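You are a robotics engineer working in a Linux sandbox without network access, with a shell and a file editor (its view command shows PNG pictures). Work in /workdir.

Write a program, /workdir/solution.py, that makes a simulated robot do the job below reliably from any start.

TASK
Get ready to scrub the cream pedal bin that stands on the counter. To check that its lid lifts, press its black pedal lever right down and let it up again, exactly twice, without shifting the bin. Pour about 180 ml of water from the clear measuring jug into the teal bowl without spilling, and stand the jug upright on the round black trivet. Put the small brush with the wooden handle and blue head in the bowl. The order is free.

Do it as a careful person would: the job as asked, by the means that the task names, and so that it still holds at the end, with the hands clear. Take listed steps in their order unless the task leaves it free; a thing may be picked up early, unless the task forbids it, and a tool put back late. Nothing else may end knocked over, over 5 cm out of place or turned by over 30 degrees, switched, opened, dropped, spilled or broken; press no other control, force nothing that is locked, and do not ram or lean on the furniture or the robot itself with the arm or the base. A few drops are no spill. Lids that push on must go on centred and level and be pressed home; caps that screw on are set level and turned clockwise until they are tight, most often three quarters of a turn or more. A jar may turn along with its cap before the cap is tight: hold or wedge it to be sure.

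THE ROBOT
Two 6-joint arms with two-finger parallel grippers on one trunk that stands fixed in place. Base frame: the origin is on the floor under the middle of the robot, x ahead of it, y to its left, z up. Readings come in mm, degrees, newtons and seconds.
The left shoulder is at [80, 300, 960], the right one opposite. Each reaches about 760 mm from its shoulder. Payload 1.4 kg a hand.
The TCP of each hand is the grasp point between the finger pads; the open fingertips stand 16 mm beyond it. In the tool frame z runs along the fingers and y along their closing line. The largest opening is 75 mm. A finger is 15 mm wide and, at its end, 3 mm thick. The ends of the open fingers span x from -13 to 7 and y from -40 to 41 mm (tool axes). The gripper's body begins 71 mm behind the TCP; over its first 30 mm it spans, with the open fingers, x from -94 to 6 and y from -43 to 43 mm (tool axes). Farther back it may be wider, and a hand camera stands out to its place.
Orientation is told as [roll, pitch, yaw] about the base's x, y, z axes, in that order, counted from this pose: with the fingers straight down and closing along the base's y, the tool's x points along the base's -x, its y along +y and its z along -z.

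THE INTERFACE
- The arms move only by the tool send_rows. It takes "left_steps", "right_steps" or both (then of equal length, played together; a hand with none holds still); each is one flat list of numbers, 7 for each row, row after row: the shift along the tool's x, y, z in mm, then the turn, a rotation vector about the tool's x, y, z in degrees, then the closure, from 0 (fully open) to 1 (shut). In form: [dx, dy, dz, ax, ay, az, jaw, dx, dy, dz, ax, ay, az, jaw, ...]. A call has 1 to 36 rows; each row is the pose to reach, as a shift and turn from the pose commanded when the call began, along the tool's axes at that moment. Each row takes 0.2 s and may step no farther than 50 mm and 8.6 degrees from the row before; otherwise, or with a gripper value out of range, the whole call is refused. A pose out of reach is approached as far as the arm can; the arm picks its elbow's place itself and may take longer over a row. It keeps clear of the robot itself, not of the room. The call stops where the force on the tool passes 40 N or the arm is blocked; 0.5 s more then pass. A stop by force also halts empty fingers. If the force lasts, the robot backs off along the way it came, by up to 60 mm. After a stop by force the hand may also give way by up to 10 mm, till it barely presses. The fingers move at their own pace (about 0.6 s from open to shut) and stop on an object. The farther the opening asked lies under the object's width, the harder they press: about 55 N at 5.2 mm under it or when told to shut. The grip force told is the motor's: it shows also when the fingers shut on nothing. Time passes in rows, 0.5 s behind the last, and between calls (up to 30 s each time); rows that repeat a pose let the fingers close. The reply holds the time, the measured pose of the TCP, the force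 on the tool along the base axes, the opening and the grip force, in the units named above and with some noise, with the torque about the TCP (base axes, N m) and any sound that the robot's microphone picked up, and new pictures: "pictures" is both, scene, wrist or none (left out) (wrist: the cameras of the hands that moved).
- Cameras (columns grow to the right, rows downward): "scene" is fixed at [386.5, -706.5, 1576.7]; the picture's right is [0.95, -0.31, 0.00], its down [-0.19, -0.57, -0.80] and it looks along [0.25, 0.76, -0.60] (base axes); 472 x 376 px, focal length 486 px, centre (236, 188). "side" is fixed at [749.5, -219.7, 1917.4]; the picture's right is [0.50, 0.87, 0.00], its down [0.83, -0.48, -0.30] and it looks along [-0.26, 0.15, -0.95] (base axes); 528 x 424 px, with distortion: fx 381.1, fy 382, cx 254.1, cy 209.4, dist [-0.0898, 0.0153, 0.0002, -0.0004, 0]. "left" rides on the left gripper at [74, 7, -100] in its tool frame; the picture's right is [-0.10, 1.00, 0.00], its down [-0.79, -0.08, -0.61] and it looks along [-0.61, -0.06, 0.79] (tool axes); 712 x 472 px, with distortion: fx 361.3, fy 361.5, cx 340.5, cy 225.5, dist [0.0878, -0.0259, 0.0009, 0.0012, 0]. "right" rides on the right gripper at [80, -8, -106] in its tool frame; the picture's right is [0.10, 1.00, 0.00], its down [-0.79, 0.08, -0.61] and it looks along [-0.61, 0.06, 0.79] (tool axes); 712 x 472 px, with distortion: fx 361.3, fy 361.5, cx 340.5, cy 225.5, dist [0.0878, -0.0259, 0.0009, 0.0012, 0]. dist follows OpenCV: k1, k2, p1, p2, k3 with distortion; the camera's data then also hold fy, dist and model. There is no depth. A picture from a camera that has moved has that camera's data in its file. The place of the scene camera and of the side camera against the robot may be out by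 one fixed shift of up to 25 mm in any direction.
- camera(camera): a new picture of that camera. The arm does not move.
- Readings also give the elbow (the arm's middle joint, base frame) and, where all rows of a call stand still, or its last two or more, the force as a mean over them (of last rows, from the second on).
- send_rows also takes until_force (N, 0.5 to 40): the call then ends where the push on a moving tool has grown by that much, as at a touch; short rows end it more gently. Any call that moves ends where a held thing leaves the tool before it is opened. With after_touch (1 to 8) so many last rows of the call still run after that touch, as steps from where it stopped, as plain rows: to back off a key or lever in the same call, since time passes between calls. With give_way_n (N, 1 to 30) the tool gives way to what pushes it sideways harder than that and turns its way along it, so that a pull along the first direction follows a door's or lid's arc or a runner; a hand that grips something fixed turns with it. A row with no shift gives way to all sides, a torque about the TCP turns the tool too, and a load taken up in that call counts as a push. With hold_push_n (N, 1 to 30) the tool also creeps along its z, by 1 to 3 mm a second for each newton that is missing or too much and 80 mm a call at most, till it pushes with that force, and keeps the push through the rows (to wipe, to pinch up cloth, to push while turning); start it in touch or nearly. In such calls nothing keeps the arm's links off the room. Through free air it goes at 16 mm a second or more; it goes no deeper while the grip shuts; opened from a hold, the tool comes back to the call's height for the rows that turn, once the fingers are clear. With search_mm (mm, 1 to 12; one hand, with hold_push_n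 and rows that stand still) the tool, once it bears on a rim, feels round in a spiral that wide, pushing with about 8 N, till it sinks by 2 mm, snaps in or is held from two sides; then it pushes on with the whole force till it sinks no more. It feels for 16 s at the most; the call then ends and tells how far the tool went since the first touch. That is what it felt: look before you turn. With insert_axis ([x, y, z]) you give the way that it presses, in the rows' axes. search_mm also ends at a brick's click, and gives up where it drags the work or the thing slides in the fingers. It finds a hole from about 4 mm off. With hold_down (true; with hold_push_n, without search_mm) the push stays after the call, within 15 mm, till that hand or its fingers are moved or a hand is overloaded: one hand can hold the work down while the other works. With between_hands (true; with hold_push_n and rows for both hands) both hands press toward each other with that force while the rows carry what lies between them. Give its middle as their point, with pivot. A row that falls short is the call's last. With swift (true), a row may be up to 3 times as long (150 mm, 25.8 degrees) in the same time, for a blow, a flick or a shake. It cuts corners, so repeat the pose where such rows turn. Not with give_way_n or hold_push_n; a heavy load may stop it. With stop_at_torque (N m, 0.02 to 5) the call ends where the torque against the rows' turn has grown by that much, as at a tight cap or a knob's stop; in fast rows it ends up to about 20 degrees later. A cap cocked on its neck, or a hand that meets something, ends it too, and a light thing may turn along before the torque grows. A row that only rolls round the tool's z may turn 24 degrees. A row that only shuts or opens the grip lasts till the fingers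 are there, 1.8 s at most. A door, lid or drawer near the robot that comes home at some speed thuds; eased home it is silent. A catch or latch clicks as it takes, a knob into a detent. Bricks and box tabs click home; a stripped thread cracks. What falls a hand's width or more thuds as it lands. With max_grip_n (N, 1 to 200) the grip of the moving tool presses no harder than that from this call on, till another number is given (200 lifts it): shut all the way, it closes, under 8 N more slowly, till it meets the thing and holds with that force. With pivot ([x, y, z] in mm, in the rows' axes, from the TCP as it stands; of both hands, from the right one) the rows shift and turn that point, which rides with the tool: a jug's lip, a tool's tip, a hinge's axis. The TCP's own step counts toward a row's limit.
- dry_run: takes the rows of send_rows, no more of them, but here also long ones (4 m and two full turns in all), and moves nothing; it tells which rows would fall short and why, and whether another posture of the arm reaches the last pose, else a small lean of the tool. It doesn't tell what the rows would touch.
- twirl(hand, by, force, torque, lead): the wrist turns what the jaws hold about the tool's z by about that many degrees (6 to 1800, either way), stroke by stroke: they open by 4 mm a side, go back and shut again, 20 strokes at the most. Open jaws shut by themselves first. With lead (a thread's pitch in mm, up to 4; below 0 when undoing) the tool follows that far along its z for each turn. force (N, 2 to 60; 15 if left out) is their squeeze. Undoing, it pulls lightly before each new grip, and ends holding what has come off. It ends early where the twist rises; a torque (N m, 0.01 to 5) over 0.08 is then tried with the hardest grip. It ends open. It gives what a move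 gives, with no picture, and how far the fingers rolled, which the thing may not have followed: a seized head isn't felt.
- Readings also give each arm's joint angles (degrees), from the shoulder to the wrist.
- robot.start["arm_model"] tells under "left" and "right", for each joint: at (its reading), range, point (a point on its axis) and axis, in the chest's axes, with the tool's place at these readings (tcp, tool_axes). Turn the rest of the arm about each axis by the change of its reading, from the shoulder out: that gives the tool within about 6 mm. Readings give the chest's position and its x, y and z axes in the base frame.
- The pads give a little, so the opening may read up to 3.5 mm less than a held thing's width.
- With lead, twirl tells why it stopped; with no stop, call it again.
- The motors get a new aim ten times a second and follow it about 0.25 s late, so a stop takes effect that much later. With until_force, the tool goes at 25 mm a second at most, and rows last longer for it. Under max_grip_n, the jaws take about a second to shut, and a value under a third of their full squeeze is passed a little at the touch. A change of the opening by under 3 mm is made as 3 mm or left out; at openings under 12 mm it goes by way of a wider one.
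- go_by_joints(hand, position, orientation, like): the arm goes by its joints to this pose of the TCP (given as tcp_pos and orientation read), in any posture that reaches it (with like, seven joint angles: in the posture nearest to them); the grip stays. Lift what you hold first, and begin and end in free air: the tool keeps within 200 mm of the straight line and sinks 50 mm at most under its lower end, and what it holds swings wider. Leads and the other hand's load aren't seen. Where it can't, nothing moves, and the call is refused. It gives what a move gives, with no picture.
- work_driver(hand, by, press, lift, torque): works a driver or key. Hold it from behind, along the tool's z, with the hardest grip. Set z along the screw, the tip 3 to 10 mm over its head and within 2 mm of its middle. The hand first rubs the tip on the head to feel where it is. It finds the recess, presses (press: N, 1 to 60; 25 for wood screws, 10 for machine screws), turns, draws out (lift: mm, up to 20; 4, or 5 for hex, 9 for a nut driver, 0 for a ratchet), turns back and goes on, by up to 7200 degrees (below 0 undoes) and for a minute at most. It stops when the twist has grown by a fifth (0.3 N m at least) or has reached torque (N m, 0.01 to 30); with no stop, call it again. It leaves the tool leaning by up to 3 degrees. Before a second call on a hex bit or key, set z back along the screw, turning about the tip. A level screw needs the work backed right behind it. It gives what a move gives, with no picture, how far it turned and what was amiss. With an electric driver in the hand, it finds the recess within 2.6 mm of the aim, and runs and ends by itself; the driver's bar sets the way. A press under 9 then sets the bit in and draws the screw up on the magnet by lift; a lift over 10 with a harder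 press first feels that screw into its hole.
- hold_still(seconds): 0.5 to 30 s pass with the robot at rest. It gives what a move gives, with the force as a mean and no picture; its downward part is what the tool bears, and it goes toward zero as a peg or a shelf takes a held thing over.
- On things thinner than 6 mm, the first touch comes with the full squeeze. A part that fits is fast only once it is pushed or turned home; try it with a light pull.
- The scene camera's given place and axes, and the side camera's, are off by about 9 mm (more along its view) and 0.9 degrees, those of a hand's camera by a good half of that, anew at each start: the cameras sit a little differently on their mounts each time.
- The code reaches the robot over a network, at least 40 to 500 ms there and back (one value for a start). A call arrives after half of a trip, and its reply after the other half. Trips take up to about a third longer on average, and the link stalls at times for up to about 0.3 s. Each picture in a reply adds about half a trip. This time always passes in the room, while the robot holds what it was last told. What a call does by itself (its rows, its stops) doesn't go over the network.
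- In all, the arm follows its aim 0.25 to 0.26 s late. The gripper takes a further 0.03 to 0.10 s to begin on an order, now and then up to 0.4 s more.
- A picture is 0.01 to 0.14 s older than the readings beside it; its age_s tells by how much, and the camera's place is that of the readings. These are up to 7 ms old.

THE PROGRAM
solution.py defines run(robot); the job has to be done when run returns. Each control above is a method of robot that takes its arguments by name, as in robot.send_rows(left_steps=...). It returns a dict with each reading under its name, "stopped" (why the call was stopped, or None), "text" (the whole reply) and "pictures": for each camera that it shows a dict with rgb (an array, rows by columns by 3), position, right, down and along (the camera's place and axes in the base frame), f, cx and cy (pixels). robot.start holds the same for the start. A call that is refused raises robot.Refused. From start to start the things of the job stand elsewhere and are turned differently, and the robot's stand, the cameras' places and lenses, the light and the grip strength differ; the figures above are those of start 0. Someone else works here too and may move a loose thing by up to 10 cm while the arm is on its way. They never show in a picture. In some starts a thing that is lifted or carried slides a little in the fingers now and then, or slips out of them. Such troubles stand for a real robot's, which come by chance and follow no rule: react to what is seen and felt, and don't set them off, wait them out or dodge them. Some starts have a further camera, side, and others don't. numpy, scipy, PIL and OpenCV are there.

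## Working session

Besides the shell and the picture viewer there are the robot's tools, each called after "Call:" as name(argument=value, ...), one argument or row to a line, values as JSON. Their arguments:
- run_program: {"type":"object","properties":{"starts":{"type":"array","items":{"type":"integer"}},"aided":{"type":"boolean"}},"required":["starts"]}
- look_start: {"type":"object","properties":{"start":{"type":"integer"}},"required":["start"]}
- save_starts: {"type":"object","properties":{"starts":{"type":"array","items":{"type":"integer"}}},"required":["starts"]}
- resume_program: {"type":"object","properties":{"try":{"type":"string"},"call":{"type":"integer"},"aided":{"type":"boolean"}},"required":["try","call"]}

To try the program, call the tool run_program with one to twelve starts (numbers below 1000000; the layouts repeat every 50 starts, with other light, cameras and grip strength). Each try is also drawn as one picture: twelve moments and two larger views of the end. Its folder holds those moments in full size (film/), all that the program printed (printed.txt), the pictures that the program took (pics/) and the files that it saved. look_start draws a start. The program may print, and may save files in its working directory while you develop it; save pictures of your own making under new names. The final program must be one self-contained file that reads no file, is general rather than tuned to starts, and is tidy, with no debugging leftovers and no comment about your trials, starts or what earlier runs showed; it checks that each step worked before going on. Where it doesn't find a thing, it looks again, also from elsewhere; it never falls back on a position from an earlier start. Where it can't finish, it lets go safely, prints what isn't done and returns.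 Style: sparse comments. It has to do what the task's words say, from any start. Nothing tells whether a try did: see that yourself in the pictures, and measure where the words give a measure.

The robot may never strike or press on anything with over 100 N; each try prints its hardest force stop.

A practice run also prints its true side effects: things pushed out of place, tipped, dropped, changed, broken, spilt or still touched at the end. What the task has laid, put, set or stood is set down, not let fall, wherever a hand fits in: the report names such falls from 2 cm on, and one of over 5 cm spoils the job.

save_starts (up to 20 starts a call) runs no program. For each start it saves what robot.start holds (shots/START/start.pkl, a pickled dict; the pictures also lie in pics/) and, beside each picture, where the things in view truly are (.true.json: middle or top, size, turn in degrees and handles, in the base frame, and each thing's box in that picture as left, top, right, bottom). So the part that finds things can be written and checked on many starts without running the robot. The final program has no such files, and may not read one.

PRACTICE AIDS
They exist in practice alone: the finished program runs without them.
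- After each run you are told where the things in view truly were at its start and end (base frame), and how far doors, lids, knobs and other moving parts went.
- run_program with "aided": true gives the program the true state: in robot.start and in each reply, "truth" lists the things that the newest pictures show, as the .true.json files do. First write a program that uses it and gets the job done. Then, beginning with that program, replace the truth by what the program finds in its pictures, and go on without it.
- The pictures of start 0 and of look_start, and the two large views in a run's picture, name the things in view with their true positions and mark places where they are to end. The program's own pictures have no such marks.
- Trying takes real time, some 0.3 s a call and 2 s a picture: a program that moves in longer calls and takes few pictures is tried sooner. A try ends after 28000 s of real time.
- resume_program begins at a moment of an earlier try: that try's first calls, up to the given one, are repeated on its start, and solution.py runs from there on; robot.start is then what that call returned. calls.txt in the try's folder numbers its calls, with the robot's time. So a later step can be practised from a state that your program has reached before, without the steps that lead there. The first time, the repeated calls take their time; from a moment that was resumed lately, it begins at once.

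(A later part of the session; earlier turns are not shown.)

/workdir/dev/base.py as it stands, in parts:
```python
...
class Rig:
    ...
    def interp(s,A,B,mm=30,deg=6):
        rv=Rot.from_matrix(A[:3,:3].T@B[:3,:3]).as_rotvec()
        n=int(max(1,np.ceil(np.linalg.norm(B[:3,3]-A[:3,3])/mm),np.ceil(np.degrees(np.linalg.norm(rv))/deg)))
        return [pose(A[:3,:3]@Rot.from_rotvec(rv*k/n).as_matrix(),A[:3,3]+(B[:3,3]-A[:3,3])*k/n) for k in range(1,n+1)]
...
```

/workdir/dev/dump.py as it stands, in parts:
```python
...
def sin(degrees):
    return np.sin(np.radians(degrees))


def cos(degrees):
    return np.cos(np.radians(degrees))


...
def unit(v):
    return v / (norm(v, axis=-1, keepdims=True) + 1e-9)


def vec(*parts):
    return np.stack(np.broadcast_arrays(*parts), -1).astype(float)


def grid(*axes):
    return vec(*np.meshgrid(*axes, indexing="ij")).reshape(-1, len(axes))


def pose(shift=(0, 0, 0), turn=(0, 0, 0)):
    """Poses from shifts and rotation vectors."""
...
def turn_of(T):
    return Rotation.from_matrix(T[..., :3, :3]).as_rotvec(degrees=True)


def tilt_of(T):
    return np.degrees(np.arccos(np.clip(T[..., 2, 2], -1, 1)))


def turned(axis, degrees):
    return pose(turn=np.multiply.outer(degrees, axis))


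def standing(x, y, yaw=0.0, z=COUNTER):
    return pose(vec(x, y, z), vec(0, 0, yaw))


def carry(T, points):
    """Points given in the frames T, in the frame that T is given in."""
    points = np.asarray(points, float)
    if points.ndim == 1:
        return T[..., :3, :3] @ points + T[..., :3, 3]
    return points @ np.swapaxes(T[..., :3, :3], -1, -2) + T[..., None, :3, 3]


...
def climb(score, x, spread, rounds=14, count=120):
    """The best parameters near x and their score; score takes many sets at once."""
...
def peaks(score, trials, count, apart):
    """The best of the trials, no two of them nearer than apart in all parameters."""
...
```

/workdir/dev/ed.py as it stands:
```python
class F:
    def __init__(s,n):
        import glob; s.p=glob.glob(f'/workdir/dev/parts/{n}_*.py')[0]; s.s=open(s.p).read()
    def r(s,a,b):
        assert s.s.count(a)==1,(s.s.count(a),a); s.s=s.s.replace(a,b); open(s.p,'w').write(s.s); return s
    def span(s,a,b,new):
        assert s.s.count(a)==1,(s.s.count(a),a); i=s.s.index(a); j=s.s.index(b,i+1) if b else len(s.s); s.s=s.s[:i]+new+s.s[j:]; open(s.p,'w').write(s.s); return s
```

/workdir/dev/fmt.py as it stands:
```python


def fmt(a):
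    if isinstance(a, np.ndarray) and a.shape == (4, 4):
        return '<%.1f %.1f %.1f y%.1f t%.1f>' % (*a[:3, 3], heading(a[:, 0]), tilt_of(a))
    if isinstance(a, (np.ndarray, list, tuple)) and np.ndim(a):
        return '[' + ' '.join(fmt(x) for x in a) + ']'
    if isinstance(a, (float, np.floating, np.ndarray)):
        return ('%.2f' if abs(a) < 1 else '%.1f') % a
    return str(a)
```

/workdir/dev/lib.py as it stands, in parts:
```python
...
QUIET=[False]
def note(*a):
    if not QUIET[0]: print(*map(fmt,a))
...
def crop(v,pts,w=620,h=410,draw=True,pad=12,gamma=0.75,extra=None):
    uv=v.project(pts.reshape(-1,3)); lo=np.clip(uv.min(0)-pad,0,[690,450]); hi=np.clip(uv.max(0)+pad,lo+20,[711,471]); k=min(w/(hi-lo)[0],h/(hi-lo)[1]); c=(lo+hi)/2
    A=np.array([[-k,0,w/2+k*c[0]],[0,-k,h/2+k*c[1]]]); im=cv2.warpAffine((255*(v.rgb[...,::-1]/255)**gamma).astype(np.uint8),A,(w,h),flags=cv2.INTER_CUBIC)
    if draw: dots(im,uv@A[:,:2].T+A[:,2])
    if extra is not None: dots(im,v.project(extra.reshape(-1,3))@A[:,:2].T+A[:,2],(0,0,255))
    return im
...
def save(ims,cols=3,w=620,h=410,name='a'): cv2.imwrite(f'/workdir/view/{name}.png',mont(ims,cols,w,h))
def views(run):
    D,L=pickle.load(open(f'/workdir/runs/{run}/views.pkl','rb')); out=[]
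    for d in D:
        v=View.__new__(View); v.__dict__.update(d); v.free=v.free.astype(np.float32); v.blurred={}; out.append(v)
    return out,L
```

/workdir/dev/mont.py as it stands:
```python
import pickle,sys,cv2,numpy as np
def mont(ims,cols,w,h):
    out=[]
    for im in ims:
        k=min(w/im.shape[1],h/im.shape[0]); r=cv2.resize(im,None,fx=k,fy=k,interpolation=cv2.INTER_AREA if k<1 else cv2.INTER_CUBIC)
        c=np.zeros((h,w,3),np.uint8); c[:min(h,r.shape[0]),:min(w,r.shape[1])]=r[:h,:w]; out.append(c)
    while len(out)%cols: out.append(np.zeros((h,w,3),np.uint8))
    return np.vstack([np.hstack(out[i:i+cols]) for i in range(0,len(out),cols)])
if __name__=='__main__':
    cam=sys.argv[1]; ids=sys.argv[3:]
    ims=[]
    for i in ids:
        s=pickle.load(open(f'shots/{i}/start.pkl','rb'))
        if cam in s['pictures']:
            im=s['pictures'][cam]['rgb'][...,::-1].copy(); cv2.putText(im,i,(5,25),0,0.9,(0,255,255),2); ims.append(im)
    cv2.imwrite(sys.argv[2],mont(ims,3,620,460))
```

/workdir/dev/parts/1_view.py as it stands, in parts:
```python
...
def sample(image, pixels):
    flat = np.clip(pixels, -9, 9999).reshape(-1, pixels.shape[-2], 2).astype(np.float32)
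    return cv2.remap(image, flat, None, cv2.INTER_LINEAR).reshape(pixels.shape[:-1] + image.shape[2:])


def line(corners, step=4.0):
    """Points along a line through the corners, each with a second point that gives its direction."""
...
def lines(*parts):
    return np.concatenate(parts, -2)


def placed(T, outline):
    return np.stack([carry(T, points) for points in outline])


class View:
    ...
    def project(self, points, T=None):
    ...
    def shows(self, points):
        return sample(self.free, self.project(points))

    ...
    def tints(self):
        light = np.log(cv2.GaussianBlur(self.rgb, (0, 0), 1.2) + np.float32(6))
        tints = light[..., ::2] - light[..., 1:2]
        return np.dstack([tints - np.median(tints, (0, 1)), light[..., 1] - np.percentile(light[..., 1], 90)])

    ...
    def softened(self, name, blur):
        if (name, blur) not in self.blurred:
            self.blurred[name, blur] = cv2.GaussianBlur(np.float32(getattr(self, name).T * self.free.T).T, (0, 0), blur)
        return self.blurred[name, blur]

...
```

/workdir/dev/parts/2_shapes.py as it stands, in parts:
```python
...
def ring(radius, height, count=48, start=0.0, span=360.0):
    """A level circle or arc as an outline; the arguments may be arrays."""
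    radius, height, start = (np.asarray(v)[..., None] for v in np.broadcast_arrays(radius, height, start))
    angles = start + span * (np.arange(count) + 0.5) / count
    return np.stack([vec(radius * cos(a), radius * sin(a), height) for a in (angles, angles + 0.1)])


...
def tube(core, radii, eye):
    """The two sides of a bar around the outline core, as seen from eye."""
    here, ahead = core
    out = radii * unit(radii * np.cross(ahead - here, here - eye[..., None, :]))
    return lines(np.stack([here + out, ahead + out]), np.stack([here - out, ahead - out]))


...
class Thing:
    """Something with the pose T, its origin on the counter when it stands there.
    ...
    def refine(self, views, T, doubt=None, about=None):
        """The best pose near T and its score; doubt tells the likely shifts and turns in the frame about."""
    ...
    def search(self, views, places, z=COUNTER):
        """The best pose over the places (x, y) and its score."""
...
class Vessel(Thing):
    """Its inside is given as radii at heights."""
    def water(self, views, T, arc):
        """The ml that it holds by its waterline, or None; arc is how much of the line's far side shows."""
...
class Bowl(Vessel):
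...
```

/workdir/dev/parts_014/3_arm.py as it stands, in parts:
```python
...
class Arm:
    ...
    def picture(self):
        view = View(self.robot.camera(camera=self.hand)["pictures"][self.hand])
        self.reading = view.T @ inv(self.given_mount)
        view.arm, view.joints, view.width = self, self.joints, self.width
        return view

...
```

Call:
resume_program(
  try="014_start8",
  call=84,
  aided=true,
)

```text
start 8: the program ran to its end; ended at 205 s after 3 calls; force stops 0; side effects: water jug tipped; spilled 96 ml or g; water jug is still touched; something was spilt; picture: runs/016_start8/film.png
truly, at the start (base frame, mm): pedal middle [470.0, 250.0, 954.0], turned to -0.0 degrees (shut 0.0, open 6.0); measuring jug middle [617.0, -169.0, 987.0], turned 89.0 degrees; teal bowl middle [530.0, 30.0, 949.0], turned -90.0 degrees; trivet top [439.0, -214.0, 933.0], turned 83.0 degrees; pastry brush middle [450.0, -48.0, 921.0], turned 0.0 degrees; trivet middle [439.0, -214.0, 924.0], turned 83.0 degrees; mushroom gills middle [463.0, -534.0, 940.0], turned -90.0 degrees; mushroom gills middle [471.0, -524.0, 940.0], turned -90.0 degrees; mushroom gills middle [462.0, -556.0, 940.0], turned -90.0 degrees; mushroom gills middle [490.0, -521.0, 940.0], turned -90.0 degrees; mushroom gills middle [466.0, -572.0, 940.0], turned -90.0 degrees; mushroom gills middle [509.0, -524.0, 940.0], turned -90.0 degrees; portobello mushroom middle [490.0, -550.0, 933.0], turned -90.0 degrees; mushroom stem middle [490.0, -550.0, 951.0], turned -90.0 degrees; mushroom gills middle [517.0, -534.0, 940.0], turned -90.0 degrees; mushroom gills middle [518.0, -556.0, 940.0], turned -90.0 degrees
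truly, at the end (base frame, mm): pedal middle [470.0, 250.0, 954.0], turned to -0.0 degrees (shut 0.0, open 6.0); measuring jug middle [351.0, 126.0, 1182.0], turned -48.0 degrees; teal bowl middle [530.0, 30.0, 949.0], turned -90.0 degrees; trivet top [439.0, -214.0, 933.0], turned 83.0 degrees; pastry brush middle [450.0, -48.0, 921.0], turned 0.0 degrees; pedal bin middle [620.0, 250.0, 1087.0], turned -90.0 degrees; pedal bin lid middle [619.0, 250.0, 1278.0], turned to -0.0 degrees (shut 0.0, open 94.0); top kitchen unit drawer middle [688.0, 244.0, 790.0], slid to 0.0 (shut 0.0, open 635.0)
truly, parts that move: pedal turns from 0 (shut) to 6 (open) degrees: -0 at the start, -0 to -0 on the way, -0 at the end; pedal bin lid turns from 0 (shut) to 94 (open) degrees: -0 at the start, -0 to -0 on the way, -0 at the end; top kitchen unit drawer slides from 0 (shut) to 635 (open) mm: 0 at the start, 0 to 0 on the way, 0 at the end
```

Call:
resume_program(
  try="014_start8",
  call=92,
  aided=true,
)

```text
start 8: the program ran to its end; ended at 227 s after 3 calls; force stops 0; side effects: water jug tipped; spilled 59 ml or g; water jug is still touched; something was spilt; picture: runs/017_start8/film.png
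truly, at the start (base frame, mm): pedal middle [470.0, 250.0, 954.0], turned to -0.0 degrees (shut 0.0, open 6.0); measuring jug middle [617.0, -169.0, 987.0], turned 89.0 degrees; teal bowl middle [530.0, 30.0, 949.0], turned -90.0 degrees; trivet top [439.0, -214.0, 933.0], turned 83.0 degrees; pastry brush middle [450.0, -48.0, 921.0], turned 0.0 degrees; trivet middle [439.0, -214.0, 924.0], turned 83.0 degrees; mushroom gills middle [463.0, -534.0, 940.0], turned -90.0 degrees; mushroom gills middle [471.0, -524.0, 940.0], turned -90.0 degrees; mushroom gills middle [462.0, -556.0, 940.0], turned -90.0 degrees; mushroom gills middle [490.0, -521.0, 940.0], turned -90.0 degrees; mushroom gills middle [466.0, -572.0, 940.0], turned -90.0 degrees; mushroom gills middle [509.0, -524.0, 940.0], turned -90.0 degrees; portobello mushroom middle [490.0, -550.0, 933.0], turned -90.0 degrees; mushroom stem middle [490.0, -550.0, 951.0], turned -90.0 degrees; mushroom gills middle [517.0, -534.0, 940.0], turned -90.0 degrees; mushroom gills middle [518.0, -556.0, 940.0], turned -90.0 degrees
truly, at the end (base frame, mm): pedal middle [470.0, 250.0, 954.0], turned to -0.0 degrees (shut 0.0, open 6.0); measuring jug middle [346.0, 126.0, 1175.0], turned -43.0 degrees; teal bowl middle [530.0, 30.0, 949.0], turned -90.0 degrees; trivet top [439.0, -214.0, 933.0], turned 83.0 degrees; pastry brush middle [450.0, -48.0, 921.0], turned 0.0 degrees; pedal bin middle [620.0, 250.0, 1087.0], turned -90.0 degrees; pedal bin lid middle [619.0, 250.0, 1278.0], turned to -0.0 degrees (shut 0.0, open 94.0); top kitchen unit drawer middle [688.0, 244.0, 790.0], slid to 0.0 (shut 0.0, open 635.0)
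truly, parts that move: pedal turns from 0 (shut) to 6 (open) degrees: -0 at the start, -0 to -0 on the way, -0 at the end; pedal bin lid turns from 0 (shut) to 94 (open) degrees: -0 at the start, -0 to -0 on the way, -0 at the end; top kitchen unit drawer slides from 0 (shut) to 635 (open) mm: 0 at the start, 0 to 0 on the way, 0 at the end
```

Call:
resume_program(
  try="014_start8",
  call=116,
  aided=true,
)

```text
start 8: the program ran to its end; ended at 292 s after 3 calls; force stops 0; side effects: water jug tipped; spilled 12 ml or g; water jug is still touched; something was spilt; picture: runs/018_start8/film.png
truly, at the start (base frame, mm): pedal middle [470.0, 250.0, 954.0], turned to -0.0 degrees (shut 0.0, open 6.0); measuring jug middle [617.0, -169.0, 987.0], turned 89.0 degrees; teal bowl middle [530.0, 30.0, 949.0], turned -90.0 degrees; trivet top [439.0, -214.0, 933.0], turned 83.0 degrees; pastry brush middle [450.0, -48.0, 921.0], turned 0.0 degrees; trivet middle [439.0, -214.0, 924.0], turned 83.0 degrees; mushroom gills middle [463.0, -534.0, 940.0], turned -90.0 degrees; mushroom gills middle [471.0, -524.0, 940.0], turned -90.0 degrees; mushroom gills middle [462.0, -556.0, 940.0], turned -90.0 degrees; mushroom gills middle [490.0, -521.0, 940.0], turned -90.0 degrees; mushroom gills middle [466.0, -572.0, 940.0], turned -90.0 degrees; mushroom gills middle [509.0, -524.0, 940.0], turned -90.0 degrees; portobello mushroom middle [490.0, -550.0, 933.0], turned -90.0 degrees; mushroom stem middle [490.0, -550.0, 951.0], turned -90.0 degrees; mushroom gills middle [517.0, -534.0, 940.0], turned -90.0 degrees; mushroom gills middle [518.0, -556.0, 940.0], turned -90.0 degrees
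truly, at the end (base frame, mm): pedal middle [470.0, 250.0, 954.0], turned to -0.0 degrees (shut 0.0, open 6.0); measuring jug middle [344.0, 131.0, 1172.0], turned -40.0 degrees; teal bowl middle [530.0, 30.0, 949.0], turned -90.0 degrees; trivet top [439.0, -214.0, 933.0], turned 83.0 degrees; pastry brush middle [450.0, -48.0, 921.0], turned 0.0 degrees; pedal bin middle [620.0, 250.0, 1087.0], turned -90.0 degrees; pedal bin lid middle [619.0, 250.0, 1278.0], turned to -0.0 degrees (shut 0.0, open 94.0); top kitchen unit drawer middle [688.0, 244.0, 790.0], slid to 0.0 (shut 0.0, open 635.0)
truly, parts that move: pedal turns from 0 (shut) to 6 (open) degrees: -0 at the start, -0 to -0 on the way, -0 at the end; pedal bin lid turns from 0 (shut) to 94 (open) degrees: -0 at the start, -0 to -0 on the way, -0 at the end; top kitchen unit drawer slides from 0 (shut) to 635 (open) mm: 0 at the start, 0 to 0 on the way, 0 at the end
```

```bash
cd /workdir/dev
cat > t27.py <<'E'
from lib import *
V,L=views('014_start8'); b=Bowl(); T=standing(535,23); ims=[]
for i in (26,29,38,46,47):
    U,s=b.refine([V[i]],T); note(i,U,s); b.water([V[i]],U,200)
    ims.append(crop(V[i],carry(U,ring(77,66)[0]),draw=False,gamma=1.3,extra=carry(U,ring(59,30,12)[0])))
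V,L=views('014_start0'); T=standing(660,-70)
for i in (29,):
    U,s=b.search([V[i]],WORKTOP); note(i,U,s); b.water([V[i]],U,200)
    ims.append(crop(V[i],carry(U,ring(77,66)[0]),draw=False,gamma=1.3,extra=carry(U,ring(59,30,12)[0])))
save(ims)
QUIET[0]=True
for run,ids,fit,T in (('014_start0',(15,16,17,18),(15,16),standing(738,-200,90)),('014_start8',(15,16,17,18,19),(15,16),standing(619.4,-189.3,-91)),('010_start2',(34,35,36,39,40,41,42,43),(39,40),standing(630,-157,90))):
    V,L=views(run); j=Jug(); j.T=T
    T,s=j.search([V[i] for i in fit],WORKTOP[norm(WORKTOP-T[:2,3],axis=1)<60])
    print(run,[(i,fmt(j.water([V[i]],j.refine([V[i]],T)[0],360))) for i in (4,5,6,7,8,9)+ids])
E
python t27.py
```

```text
26 <535.9 22.1 913.7 y0.0 t0.0> 0.28
water bowl 109.3 25.9 0.21
29 <535.3 22.4 914.0 y-0.0 t0.0> 0.33
water bowl 149.4 29.8 0.21
38 <534.9 22.8 914.5 y-0.0 t0.0> 0.30
water bowl 178.7 32.4 0.23
46 <534.9 24.0 914.1 y-0.0 t0.0> 0.38
water bowl 200.1 34.2 0.54
47 <535.0 26.9 913.5 y0.0 t0.0> 0.37
water bowl 197.7 34.0 0.55
29 <626.7 -21.1 913.4 y-0.0 t0.0> 0.38
water bowl 150.5 29.9 0.36
014_start0 [(4, 'None'), (5, '242.6'), (6, 'None'), (7, '234.9'), (8, '234.9'), (9, 'None'), (15, '249.5'), (16, '248.0'), (17, '238.7'), (18, '158.9')]
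014_start8 [(4, 'None'), (5, '255.7'), (6, '250.3'), (7, '258.0'), (8, '255.7'), (9, 'None'), (15, '804.7'), (16, '251.8'), (17, '731.8'), (18, '254.1'), (19, '250.3')]
010_start2 [(4, '276.6'), (5, '282.9'), (6, '267.3'), (7, '275.1'), (8, '272.7'), (9, 'None'), (34, '275.1'), (35, '279.7'), (36, '267.3'), (39, '276.6'), (40, '275.8'), (41, '267.3'), (42, '266.5'), (43, '263.4')]
```

View /workdir/view/a.png

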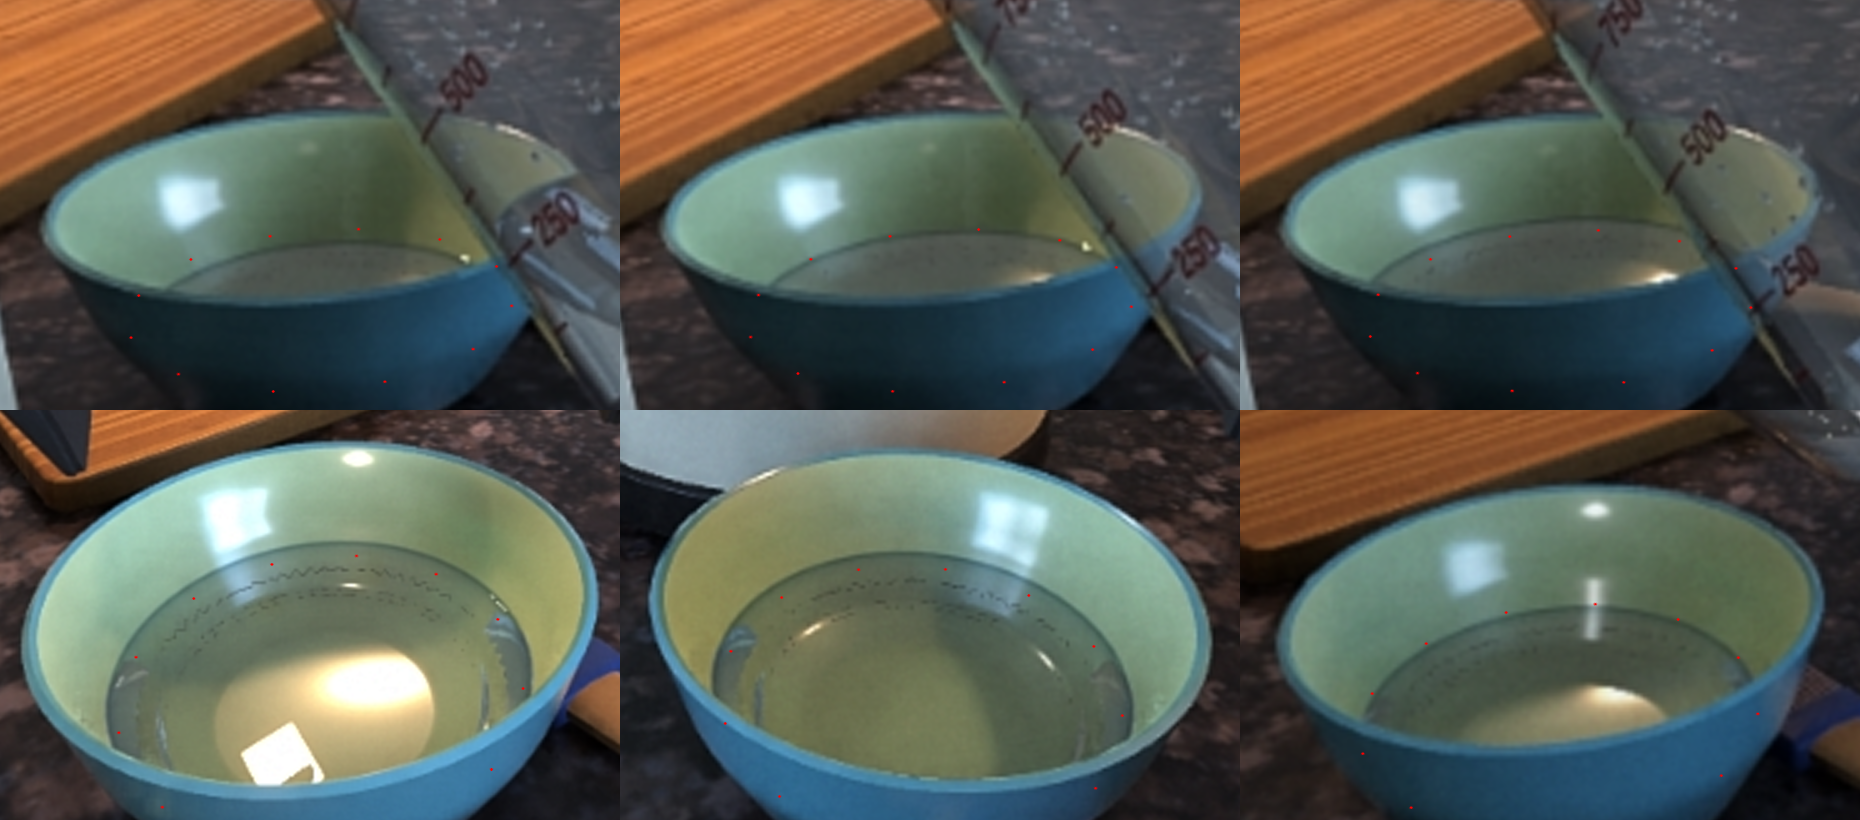

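```bash
cd /workdir/dev; nproc; cat > t31.py <<'E'
from lib import *
import multiprocessing as mp
cv2.setNumThreads(1); QUIET[0]=True
RUNS=['014_start0','014_start8','010_start2','012_start1']
def job(a):
    run,cls=a; V,L=views(run); t=eval(cls)(); T,s=t.search(V[:10],WORKTOP); out=[]
    nm={'Trivet':'trivet','Bowl':'teal bowl','Jug':'measuring jug','Brush':'pastry brush','Bin':'pedal bin'}[cls.rstrip('0123456789')]
    def tr(v):
        x=[x for x in v.truth or [] if x['name']==nm and 'centre' in x]; return np.array(x[0]['centre']) if x else None
    c0=[tr(v) for v in V[:10] if tr(v) is not None][-1]
    for i,v in enumerate(V):
        if tr(v) is None or norm(tr(v)-c0)>2 or v.shows(carry(T,t.marks)).mean()<.6 or norm(v.eye-T[:3,3])>560: continue
        U,s=t.search([v],WORKTOP[norm(WORKTOP-T[:2,3],axis=1)<130]); U0,s0=t.refine([v],T)
        wrong=max(t.refine([v],pose(d)@T)[1] for d in ((40,0,0),(-40,0,0),(0,40,0),(0,-40,0)))
        out.append((run,i,norm((U-T)[:3,3]),s,norm((U0-T)[:3,3]),s0,wrong,norm(v.eye-T[:3,3]),np.degrees(np.arcsin((v.eye[2]-915)/norm(v.eye-T[:3,3])))))
    return out
def test(cls,show=True):
    with mp.Pool(4) as p: R=sum(p.map(job,[(r,cls) for r in RUNS]),[])
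    A=np.array([r[2:] for r in R]); print(cls,len(R),'bad',(A[:,0]>12).sum(),'err',fmt(np.percentile(A[:,0],(50,90))),'true',fmt(np.percentile(A[:,3],(0,10,50))),'wrong',fmt(np.percentile(A[:,4],(50,90,100))))
    if show:
        for r in R:
            if r[2]>12: print(r[0],r[1],fmt(r[2:]))
if __name__=='__main__':
    for c in sys.argv[1:]: test(c)
E
time OMP_NUM_THREADS=1 python t31.py Trivet Bowl Jug Brush Bin
```

```text
2
Trivet 65 bad 12 err [1.7 58.6] true [0.20 0.23 0.31] wrong [0.27 0.31 0.33]
014_start0 38 [127.4 0.22 4.3 0.23 0.22 345.8 33.8]
014_start0 44 [25.4 0.26 4.0 0.28 0.25 293.7 16.1]
014_start0 49 [118.9 0.24 8.2 0.24 0.21 298.1 40.3]
014_start0 51 [26.2 0.25 4.4 0.27 0.25 316.1 15.0]
014_start0 52 [78.7 0.30 8.8 0.28 0.28 287.4 8.6]
014_start0 53 [67.2 0.21 3.3 0.21 0.23 273.5 4.4]
014_start0 54 [45.8 0.25 3.5 0.25 0.25 328.8 17.3]
014_start8 41 [12.2 0.27 12.2 0.27 0.27 316.8 25.5]
014_start8 44 [129.0 0.23 0.52 0.22 0.20 351.0 33.1]
010_start2 68 [118.0 0.24 3.8 0.24 0.24 311.6 30.6]
010_start2 69 [126.8 0.20 3.3 0.22 0.19 350.0 33.7]
010_start2 78 [12.5 0.28 12.3 0.26 0.25 495.6 18.0]
Bowl 75 bad 2 err [3.4 6.2] true [0.26 0.30 0.38] wrong [0.37 0.41 0.43]
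014_start0 51 [44.7 0.25 3.0 0.26 0.26 372.3 12.7]
014_start8 43 [59.2 0.29 3.8 0.30 0.29 389.6 13.0]
Jug 26 bad 2 err [1.2 7.6] true [0.22 0.26 0.35] wrong [0.15 0.33 0.38]
014_start0 18 [19.0 0.20 4.5 0.29 0.14 207.7 12.9]
010_start2 41 [94.4 0.25 2.4 0.27 0.11 290.4 17.1]
Brush 75 bad 22 err [1.5 110.2] true [0.08 0.19 0.40] wrong [0.38 0.43 0.45]
014_start0 5 [116.3 0.23 0.81 0.32 0.23 553.8 26.3]
014_start0 11 [149.5 0.20 5.5 0.25 0.22 545.0 19.8]
014_start0 21 [18.3 0.23 0.93 0.37 0.24 484.3 32.1]
014_start0 23 [17.5 0.23 0.83 0.37 0.36 483.0 32.1]
014_start0 26 [18.8 0.24 0.66 0.37 0.23 482.5 32.1]
014_start0 29 [19.3 0.23 0.85 0.37 0.24 482.2 32.1]
014_start0 32 [18.9 0.24 1.0 0.38 0.24 482.0 32.1]
014_start0 40 [18.8 0.19 1.8 0.38 0.36 321.8 28.0]
014_start0 46 [37.4 0.23 2.4 0.26 0.24 273.6 4.3]
014_start8 21 [105.5 0.16 10.7 0.27 0.24 503.1 30.4]
014_start8 23 [133.6 0.21 16.3 0.13 0.11 509.4 24.5]
014_start8 26 [133.2 0.19 19.1 0.11 0.14 509.7 24.4]
014_start8 29 [114.0 0.20 7.5 0.08 0.15 510.1 24.3]
014_start8 32 [126.4 0.19 13.4 0.11 0.15 510.3 24.4]
014_start8 35 [129.0 0.19 15.6 0.16 0.16 510.2 24.3]
014_start8 38 [112.0 0.19 14.2 0.17 0.18 510.2 24.3]
014_start8 46 [23.9 0.14 2.0 0.35 0.23 345.1 39.0]
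014_start8 52 [92.9 0.26 1.1 0.39 0.38 264.0 11.6]
010_start2 2 [18.7 0.24 1.3 0.38 0.37 519.2 31.6]
010_start2 32 [104.3 0.20 6.2 0.20 0.14 465.8 32.4]
010_start2 37 [102.2 0.17 3.5 0.18 0.14 404.1 31.9]
010_start2 70 [107.3 0.16 17.6 0.19 0.19 334.3 32.8]multiprocessing.pool.RemoteTraceback: 
"""
Traceback (most recent call last):
  File "/workdir/dev/t31.py", line 10, in job
    c0=[tr(v) for v in V[:10] if tr(v) is not None][-1]
       ~~~~~~~~~~~~~~~~~~~~~~~~~~~~~~~~~~~~~~~~~~~~^^^^
IndexError: list index out of range
"""

The above exception was the direct cause of the following exception:

Traceback (most recent call last):
  File "/workdir/dev/t31.py", line 24, in <module>
    for c in sys.argv[1:]: test(c)
                           ~~~~^^^
  File "/workdir/dev/t31.py", line 18, in test
    with mp.Pool(4) as p: R=sum(p.map(job,[(r,cls) for r in RUNS]),[])
                                ~~~~~^^^^^^^^^^^^^^^^^^^^^^^^^^^^^
IndexError: list index out of range

real	2m20.761s
user	4m13.249s
sys	0m9.213s
```

```bash
cd /workdir/dev; cat > t27.py <<'E'
from lib import *
ims=[]
for run,ids,T in (('014_start8',(41,39),standing(444,-218,83)),('014_start0',(33,35),standing(554,-238,94)),('010_start2',(63,65),standing(439,-265,2))):
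    V,L=views(run)
    for i in ids:
        v=V[i]; ims.append(crop(v,carry(T,ring(110,10)[0]),draw=False,gamma=.6,w=460,h=300))
        g=cv2.GaussianBlur(np.log(v.rgb.mean(2).astype(np.float32)+15),(0,0),.8); gx,gy=cv2.Scharr(g,-1,1,0)/32,cv2.Scharr(g,-1,0,1)/32
        a,b,c=(cv2.GaussianBlur(p,(0,0),1.5) for p in (gx*gx,gx*gy,gy*gy)); l=np.sqrt(np.maximum((a+c)/2-np.sqrt((a-c)**2/4+b*b),0))
        v.rgb=np.dstack([np.clip(l*8000,0,255).astype(np.uint8)]*3); ims.append(crop(v,carry(T,ring(110,10)[0]),draw=False,gamma=1,w=460,h=300))
save(ims,4,460,300)
E
python t27.py
```

```text
(no output)
```

View /workdir/view/a.png

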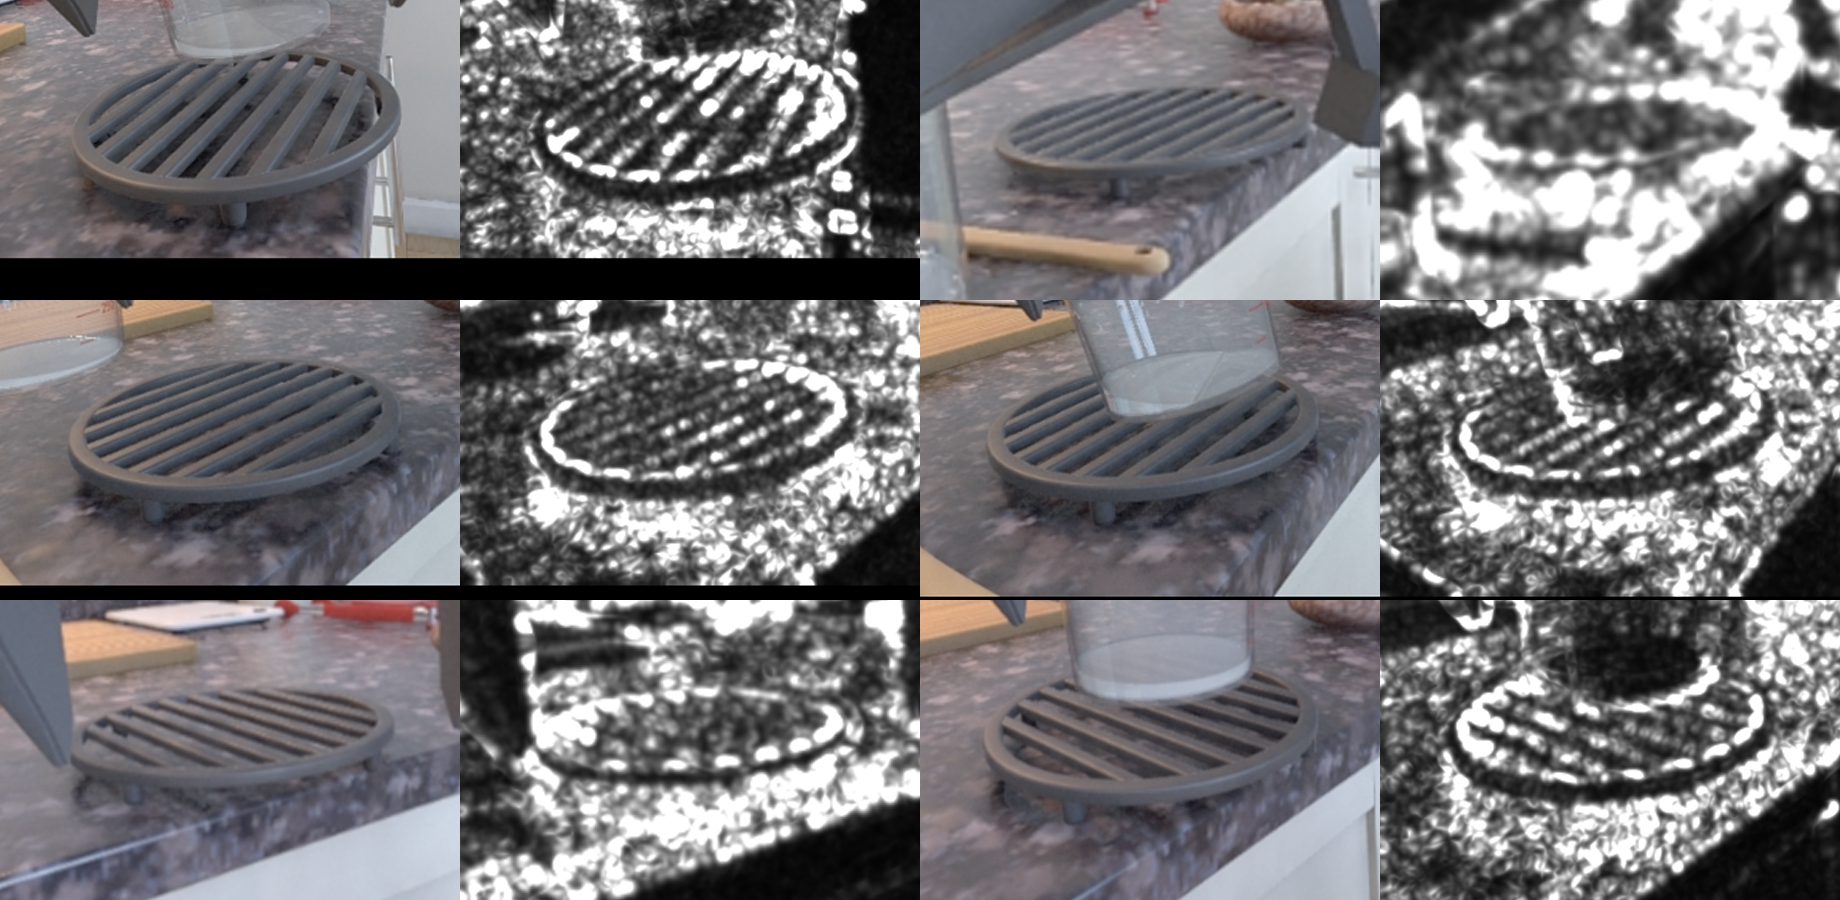

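```bash
cd /workdir/dev; cat > t32.py <<'E'
import t31
from t31 import *
def bars(r0,r1,ys,step):
    return lines(*(line([(s*(r0**2-y*y)**.5 if abs(y)<r0 else 0,y,14.5),(s*(r1**2-y*y)**.5,y,14.5)],step) for y in ys for s in (1,-1)))
class Trivet1(Trivet):
    W=vec(1.5,1.5,-1.5,.5)
    BARS=bars(58,77,range(-60,61,20),10); BEY=bars(84,104,range(-80,81,20),12)
    def details(self,eye): return [tube(self.BARS,3.6,eye),tube(self.BEY,3.6,eye)]
    def evidence(self,views,T,blur,detailed=True):
        e=Thing.evidence(self,views,T,blur,detailed); return e*self.W if detailed else e
class Trivet2(Trivet1):
    W=vec(2.5,-1.5,1.5,-1.5,.5)
    def body(self,eye): return [tube(ring(84, 14.5, 24), 4.2, eye),lines(ring(68,14.5,24),ring(103,14.5,24))]
    def evidence(self,views,T,blur,detailed=True):
        e=Thing.evidence(self,views,T,blur,detailed); return e*self.W if detailed else e*vec(1,-1,.5)
class Trivet3(Trivet2):
    def body(self,eye): return [np.split(tube(ring(84, 14.5, 40), 4.2, eye),2,-2)[1],lines(ring(68,14.5,24),ring(103,14.5,24))]
class Trivet4(Trivet2):
    def body(self,eye): return [np.split(tube(ring(84, 14.5, 40), 4.2, eye),2,-2)[0],lines(ring(68,14.5,24),ring(103,14.5,24))]
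t31.__dict__.update(globals())
for c in sys.argv[1:]: test(c,False)
E
sed -i 's/wrong=max(t.refine(\[v\],pose(d)@T)\[1\] for d in ((40,0,0),(-40,0,0),(0,40,0),(0,-40,0)))/wrong=max([0]+[f[1] for d in ((40,0,0),(-40,0,0),(0,40,0),(0,-40,0)) for f in [t.refine([v],pose(d)@T)] if norm((f[0]-T)[:3,3])>20])/; s/or norm(v.eye-T\[:3,3\])>560/or norm(v.eye-T[:3,3])>560 or (v.eye[2]-915)<.25*norm(v.eye-T[:3,3])/; s/Pool(4)/Pool(2)/' t31.py
time OMP_NUM_THREADS=1 python t32.py Trivet Trivet1 Trivet2 Trivet3 Trivet4
```

```text
Trivet 63 bad 10 err [1.7 26.0] true [0.20 0.24 0.31] wrong [0.26 0.29 0.31]
Trivet1 63 bad 6 err [1.7 11.6] true [0.17 0.19 0.24] wrong [0.17 0.19 0.22]
Trivet2 63 bad 2 err [1.7 6.9] true [0.15 0.18 0.21] wrong [0.14 0.16 0.20]
Trivet3 63 bad 3 err [3.4 7.0] true [0.17 0.19 0.23] wrong [0.15 0.18 0.20]
Trivet4 62 bad 10 err [3.8 13.8] true [0.14 0.16 0.22] wrong [0.15 0.17 0.23]
real	3m12.827s
user	5m59.181s
sys	0m5.746s
```

```bash
cd /workdir/dev; cat > p.py <<'E'
from ed import F
f=F(2)
f.span('''class Thing:''','''    def __init__(self):
        self.T, self.views''','''class Thing:
    """Something with the pose T, its origin on the counter when it stands there.

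    It is found by the edges and tints of its round body, then turned to fit its details and prints.
    Its solids are upright cylinders (x, y, radius, height) that cover it. A good view
    shows its marks from about the distance and elevation that vantage gives.
    """
    turns = turned(Z, np.arange(0, 360, 4))
    doubt = vec(2, 2, 0.2, 0, 0, 1.5)
    weights = np.ones(4)
    enough = 0.24
    prints = []

''')
f.span('''        """The mean support in the views''','''    def refine(''','''        """The weighted support in the views for each part, where the thing has the poses T."""
        support = seen = 0
        for view in views:
            eye = carry(inv(T), view.eye)
            parts = [(view.follows, placed(T, outline), blur) for outline in self.body(eye)]
            parts += [(view.resembles, carry(T, points), tint) for points, tint in self.tints(eye, detailed)]
            if detailed:
                parts += [(view.follows, placed(T, outline), blur) for outline in self.details(eye)]
                parts += [(view.printed, carry(T, points), blur) for points in self.prints]
            fits, shown = zip(*(test(*arguments) for test, *arguments in parts))
            support = support + vec(*(part.mean(-1) for part in fits))
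            seen = seen + vec(*(part.mean(-1) for part in shown))
        return self.weights[:len(parts)] * support / (seen + 0.1 * len(views))

''')
f.span('''        fits = [] if self.T is None''','''class Vessel''','''        fits = [] if self.T is None else [self.refine(views, self.T)]
        for place in peaks(body_fit, places, 3, 25):
            turned_round = standing(*climb(body_fit, place, (4, 4), 3, 40)[0], 0, z) @ self.turns
            T, score = self.refine(views, turned_round[self.evidence(views, turned_round, 2.0).mean(-1).argmax()])
            fits.append((T, score - 0.01))
        return max(fits, key=lambda fit: fit[1])

    def in_hand(self, view, hand, holds):
        """The best pose near one of the holds, or slid between the fingers from the first, and its score."""
        def slid(x):
            return hand @ pose(x * (1 - Y), x * Y) @ holds[0]

        slides = peaks(lambda x: self.evidence([view], slid(x), 3.0).mean(1), self.slides, 3, 3)
        starts = [*hand @ holds, *map(slid, slides)]
        return max((self.refine([view], T, vec(0.5, 0.2, 0.5, 0.4, 0.5, 0.2), hand) for T in starts), key=lambda fit: fit[1])


''')
f.span('''class Vessel''','''class Bowl''','''class Vessel(Thing):
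    """Its inside has RADII and holds ML up to HEIGHTS."""

    def water(self, views):
        """The ml that it holds by its waterline, or None."""
        heights = np.arange(self.HEIGHTS[0] + 8, self.HEIGHTS[-1] - 12, 0.1)
        waterlines = ring(np.interp(heights, self.HEIGHTS, self.RADII), heights, 90)
        support, seen = 0 * heights, 0.1
        for view in views:
            T, score = self.refine([view], self.T, self.doubt / 2)
            if score > 0.8 * self.enough:
                fit, shown = view.follows(placed(T, waterlines), 0.7) * self.in_sight(waterlines[0], carry(inv(T), view.eye))
                support, seen = support + fit.mean(1), seen + shown.mean(1)
        support = support / seen
        note("water", self.name, np.interp(heights[support.argmax()], self.HEIGHTS, self.ML), heights[support.argmax()], support.max(), support[abs(heights - heights[support.argmax()]) > 4].max(), np.max(seen))
        return np.interp(heights[support.argmax()], self.HEIGHTS, self.ML) if support.max() > 0.2 else None

    def in_sight(self, points, eye):
        return np.True_


''')
f.r('''    turns = np.zeros(1)
''','''    turns = turned(Z, [0])
''').r('''    HEIGHTS = (7, 8, 10, 14, 20, 28, 34, 44, 58, 66)
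    RADII = (0, 22, 31, 40, 49, 57.5, 62, 67.7, 72.7, 75.3)
''','''    HEIGHTS = (8, 10, 14, 20, 28, 34, 44, 58, 66)
    RADII = (22, 31, 40, 49, 57.5, 62, 67.7, 72.7, 75.3)
    ML = (10, 20, 45, 90, 168, 240, 375, 595, 735)
''').r('''    def gaps(self, cover):''','''    def in_sight(self, points, eye):
        at_rim = points + (eye - points) * (66 - points[..., 2:]) / (eye[2] - points[..., 2:])
        return norm(at_rim[..., :2], axis=-1) < 71

    def gaps(self, cover):''')
f.r('''    enough = 0.15
    widths = (5, 14)
''','''    weights = vec(1, 1, 1, 1, 0.5, 2.5)
    widths = (5, 14)
    slides = grid(np.arange(-3, 20, 1.2), np.arange(-9, 10, 1.5), np.arange(-4, 13, 2))
''').r('''    HEIGHTS, RADII = (2, 145), (46.7, 58.5)
''','''    HEIGHTS, ML = vec(2, 36, 66.5, 94.5, 120.5, 145), np.arange(6) * 250
    RADII = 46.5 + HEIGHTS / 12
''').r('''        return [tube(self.HANDLE, vec(5, 10, 5), eye)]''','''        return [tube(self.HANDLE, vec(5, 10, 5), eye), self.HANDLE_END]''').r('''    SCALE = np''','''    HANDLE_END = line([(4.8 * cos(a) - 96, 0, 34.5 - 4.5 * sin(a)) for a in range(20, 161, 20)], 1.5)
    SCALE = np''')
f.r('''TILTS = (0, 40, 55, 63, 67, 70, 73, 76, 79, 82, 90)
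KEPT = (1200, 720, 410, 250, 195, 155, 118, 85, 54, 30, 0)''','''TILTS = (0, 40, 55, 63, 67, 70, 73, 76, 79, 82, 85, 90)
KEPT = (1200, 720, 410, 250, 184, 139, 101, 70, 43, 21, 5, 0)''')
f.r('''    turns = np.arange(0, 180, 4)
    doubt = vec(2, 2, 0, 0, 0, 1.5)
''','''    turns = turned(Z, np.arange(0, 180, 4))
    doubt = vec(2, 2, 0.2, 0, 0, 1.5)
    weights = vec(4, -2.5, 0.8, 2.5, -2.5)  # the ring is single, and the bars end at it
''').span('''    BARS = lines(''','''    def tints(self, eye, detailed):
        return [(ring(84, 17''','''    BAR_ENDS = [lines(*(line([(side * max(r * r - y * y, 0) ** 0.5, y, 14.5) for r in radii], 11)
                        for y in range(-60, 61, 20) for side in (1, -1))) for radii in ((58, 77), (84, 104))]

    def body(self, eye):
        return [tube(ring(84, 14.5, 24), 4.2, eye), lines(ring(68, 14.5, 24), ring(103, 14.5, 24))]

    def details(self, eye):
        return [tube(bars, 3.6, eye) for bars in self.BAR_ENDS]

''')
f.r('''    doubt = vec(2, 2, 0.2, 0, 0, 1.2)
    widths = (11, 23)
''','''    turns = np.concatenate([turned(Z, np.arange(0, 360, 3)) @ pose(shift * X) for shift in (-9, 0, 9, 18)])
    doubt = vec(2, 2, 0.2, 0, 0, 1.2)
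    widths = (11, 23)
    slides = grid(np.arange(-8, 9, 4), np.arange(-24, 25, 1.5), np.arange(-8, 9, 4))
''').r('''    turns = np.arange(-80, 81, 2)
''','''    turns = turned(Z, np.arange(-80, 81, 2))
    enough = 0.26
''')
g=F(1)
g.span('''    def resembles(''','''def matches''','''    def softened(self, name, blur):
        if (name, blur) not in self.blurred:
            self.blurred[name, blur] = cv2.GaussianBlur(np.float32(getattr(self, name).T * self.free.T).T, (0, 0), blur)
        return self.blurred[name, blur]

    # Each test tells for each point how well it fits, up to 1, and whether it is in the picture.

    def resembles(self, points, tint):
        """A tint is the logarithm of red over green, blue over green and brightness."""
        pixels = self.project(points)
        off, shown = (sample(self.tints, pixels) - tint) / vec(0.22, 0.2, 0.8), sample(self.free, pixels)
        return np.exp(-0.5 * (off ** 2).sum(-1)) * shown, shown

    def printed(self, points, blur):
        pixels = self.project(points)
        return sample(self.softened("redness", blur), pixels), sample(self.free, pixels)

    def follows(self, outline, blur):
        pixels, ahead = self.project(outline)
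        (x, y), edge = np.moveaxis(unit(ahead - pixels), -1, 0), sample(self.softened("edges", blur), pixels)
        return edge[..., 0] * (x * x - y * y) + edge[..., 1] * 2 * x * y, sample(self.free, pixels)


''')
E
python p.py; grep -n "shows" parts/*.py; cat > t28.py <<'E'
from lib import *
import re
G=pose((-96,0,81))
for run in ('014_start0','014_start8','010_start2'):
    V,L=views(run); j=Jug()
    ids=[int(re.match(r'\d+/(\d+)',l)[1]) for l in open(f'../runs/{run}/notes.txt') if 'hold jug' in l]
    h0=hold=V[ids[0]].hold@G@pose(turn=(0,1.8,-2 if run[-1]=='8' else 3))@inv(G); print(run)
    for i in range(ids[0],ids[-1]+2):
        v=V[i]
        if v.hand!=V[ids[0]].hand: continue
        t=time.time(); A=v.T@inv(v.mount); T,s=j.in_hand(v,A,[h0,hold]); hold=inv(A)@T; c=inv(h0@G)@hold@G
        tr=[x for x in v.truth if x['name']=='measuring jug'][0]
        note(i,c[:3,3],turn_of(c),s,j.evidence([v],T,.7)[-1],'tilt',tilt_of(T),tr['tilt'],carry(T,(-16.5,0,72.5))-tr['centre'])
    print(time.time()-t)
    j.T=j.search(V[:10],WORKTOP)[0]; j.water(V[:ids[0]-1]); j.water(V[ids[0]-6:ids[0]-1])
    b=Bowl(); b.T=b.search([V[ids[-3]+2]],WORKTOP)[0]
    for l in open(f'../runs/{run}/notes.txt'):
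        if 'water bowl' in l: b.water([V[int(re.match(r'\d+/(\d+)',l)[1])]])
    b.T=b.search(V[:10],WORKTOP)[0]; print('empty'); [b.water([V[i]]) for i in (3,4,8,14,23)]
E
python t28.py
```

```text
parts/1_view.py:77:    def shows(self, points):
parts/2_shapes.py:48:    shows its marks from about the distance and elevation that vantage gives.
014_start0
20 [0.57 1.5 -0.82] [1.2 -0.49 0.86] 0.29 0.85 tilt 2.9 3 [-3.2 1.8 2.9]
22 [0.79 0.07 0.90] [0.93 0.49 1.6] 0.29 1.1 tilt 2.8 3 [-3.1 2.5 2.8]
24 [0.93 0.13 -1.3] [1.4 -0.12 2.4] 0.27 0.83 tilt 44.0 45 [-3.9 4.1 2.2]
25 [1.00 0.11 -1.3] [1.3 -0.22 2.3] 0.24 0.79 tilt 73.7 74 [-4.9 4.2 1.2]
27 [0.72 0.27 -1.9] [2.8 0.55 0.74] 0.30 1.1 tilt 44.9 45 [-2.3 3.2 1.5]
28 [1.00 0.27 -5.0] [2.9 -0.75 1.7] 0.28 0.86 tilt 76.1 77 [-4.4 3.8 0.73]
30 [1.1 -4.5 -17.5] [-0.02 -0.36 0.64] 0.19 0.42 tilt 43.8 45 [1.0 -1.9 -5.5]
31 [0.59 -6.1 -13.9] [0.80 -0.38 -0.97] 0.20 0.12 tilt 79.1 80 [4.1 3.5 -0.60]
34 [1.2 -2.0 -12.4] [5.0 -0.78 1.7] 0.28 0.89 tilt 12.3 12 [-4.1 2.3 1.6]
36 [1.1 -2.0 -11.6] [5.0 -0.55 1.5] 0.32 0.98 tilt 13.7 13 [-3.0 4.7 0.57]
37 [1.6 -2.1 -11.6] [4.8 -1.5 2.7] 0.31 0.92 tilt 10.8 9 [-3.1 3.7 -3.7]
0.47260093688964844Traceback (most recent call last):
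  File "/workdir/dev/t28.py", line 15, in <module>
    j.T=j.search(V[:10],WORKTOP)[0]; j.water(V[:ids[0]-1]); j.water(V[ids[0]-6:ids[0]-1])
                                     ~~~~~~~^^^^^^^^^^^^^^
  File "/workdir/dev/parts/2_shapes.py", line 130, in water
    fit, shown = view.follows(placed(T, waterlines), 0.7) * self.in_sight(waterlines[0], carry(inv(T), view.eye))
                 ~~~~~~~~~~~~~~~~~~~~~~~~~~~~~~~~~~~~~~~~~^~~~~~~~~~~~~~~~~~~~~~~~~~~~~~~~~~~~~~~~~~~~~~~~~~~~~~~
TypeError: can't multiply sequence by non-int of type 'numpy.bool'
```

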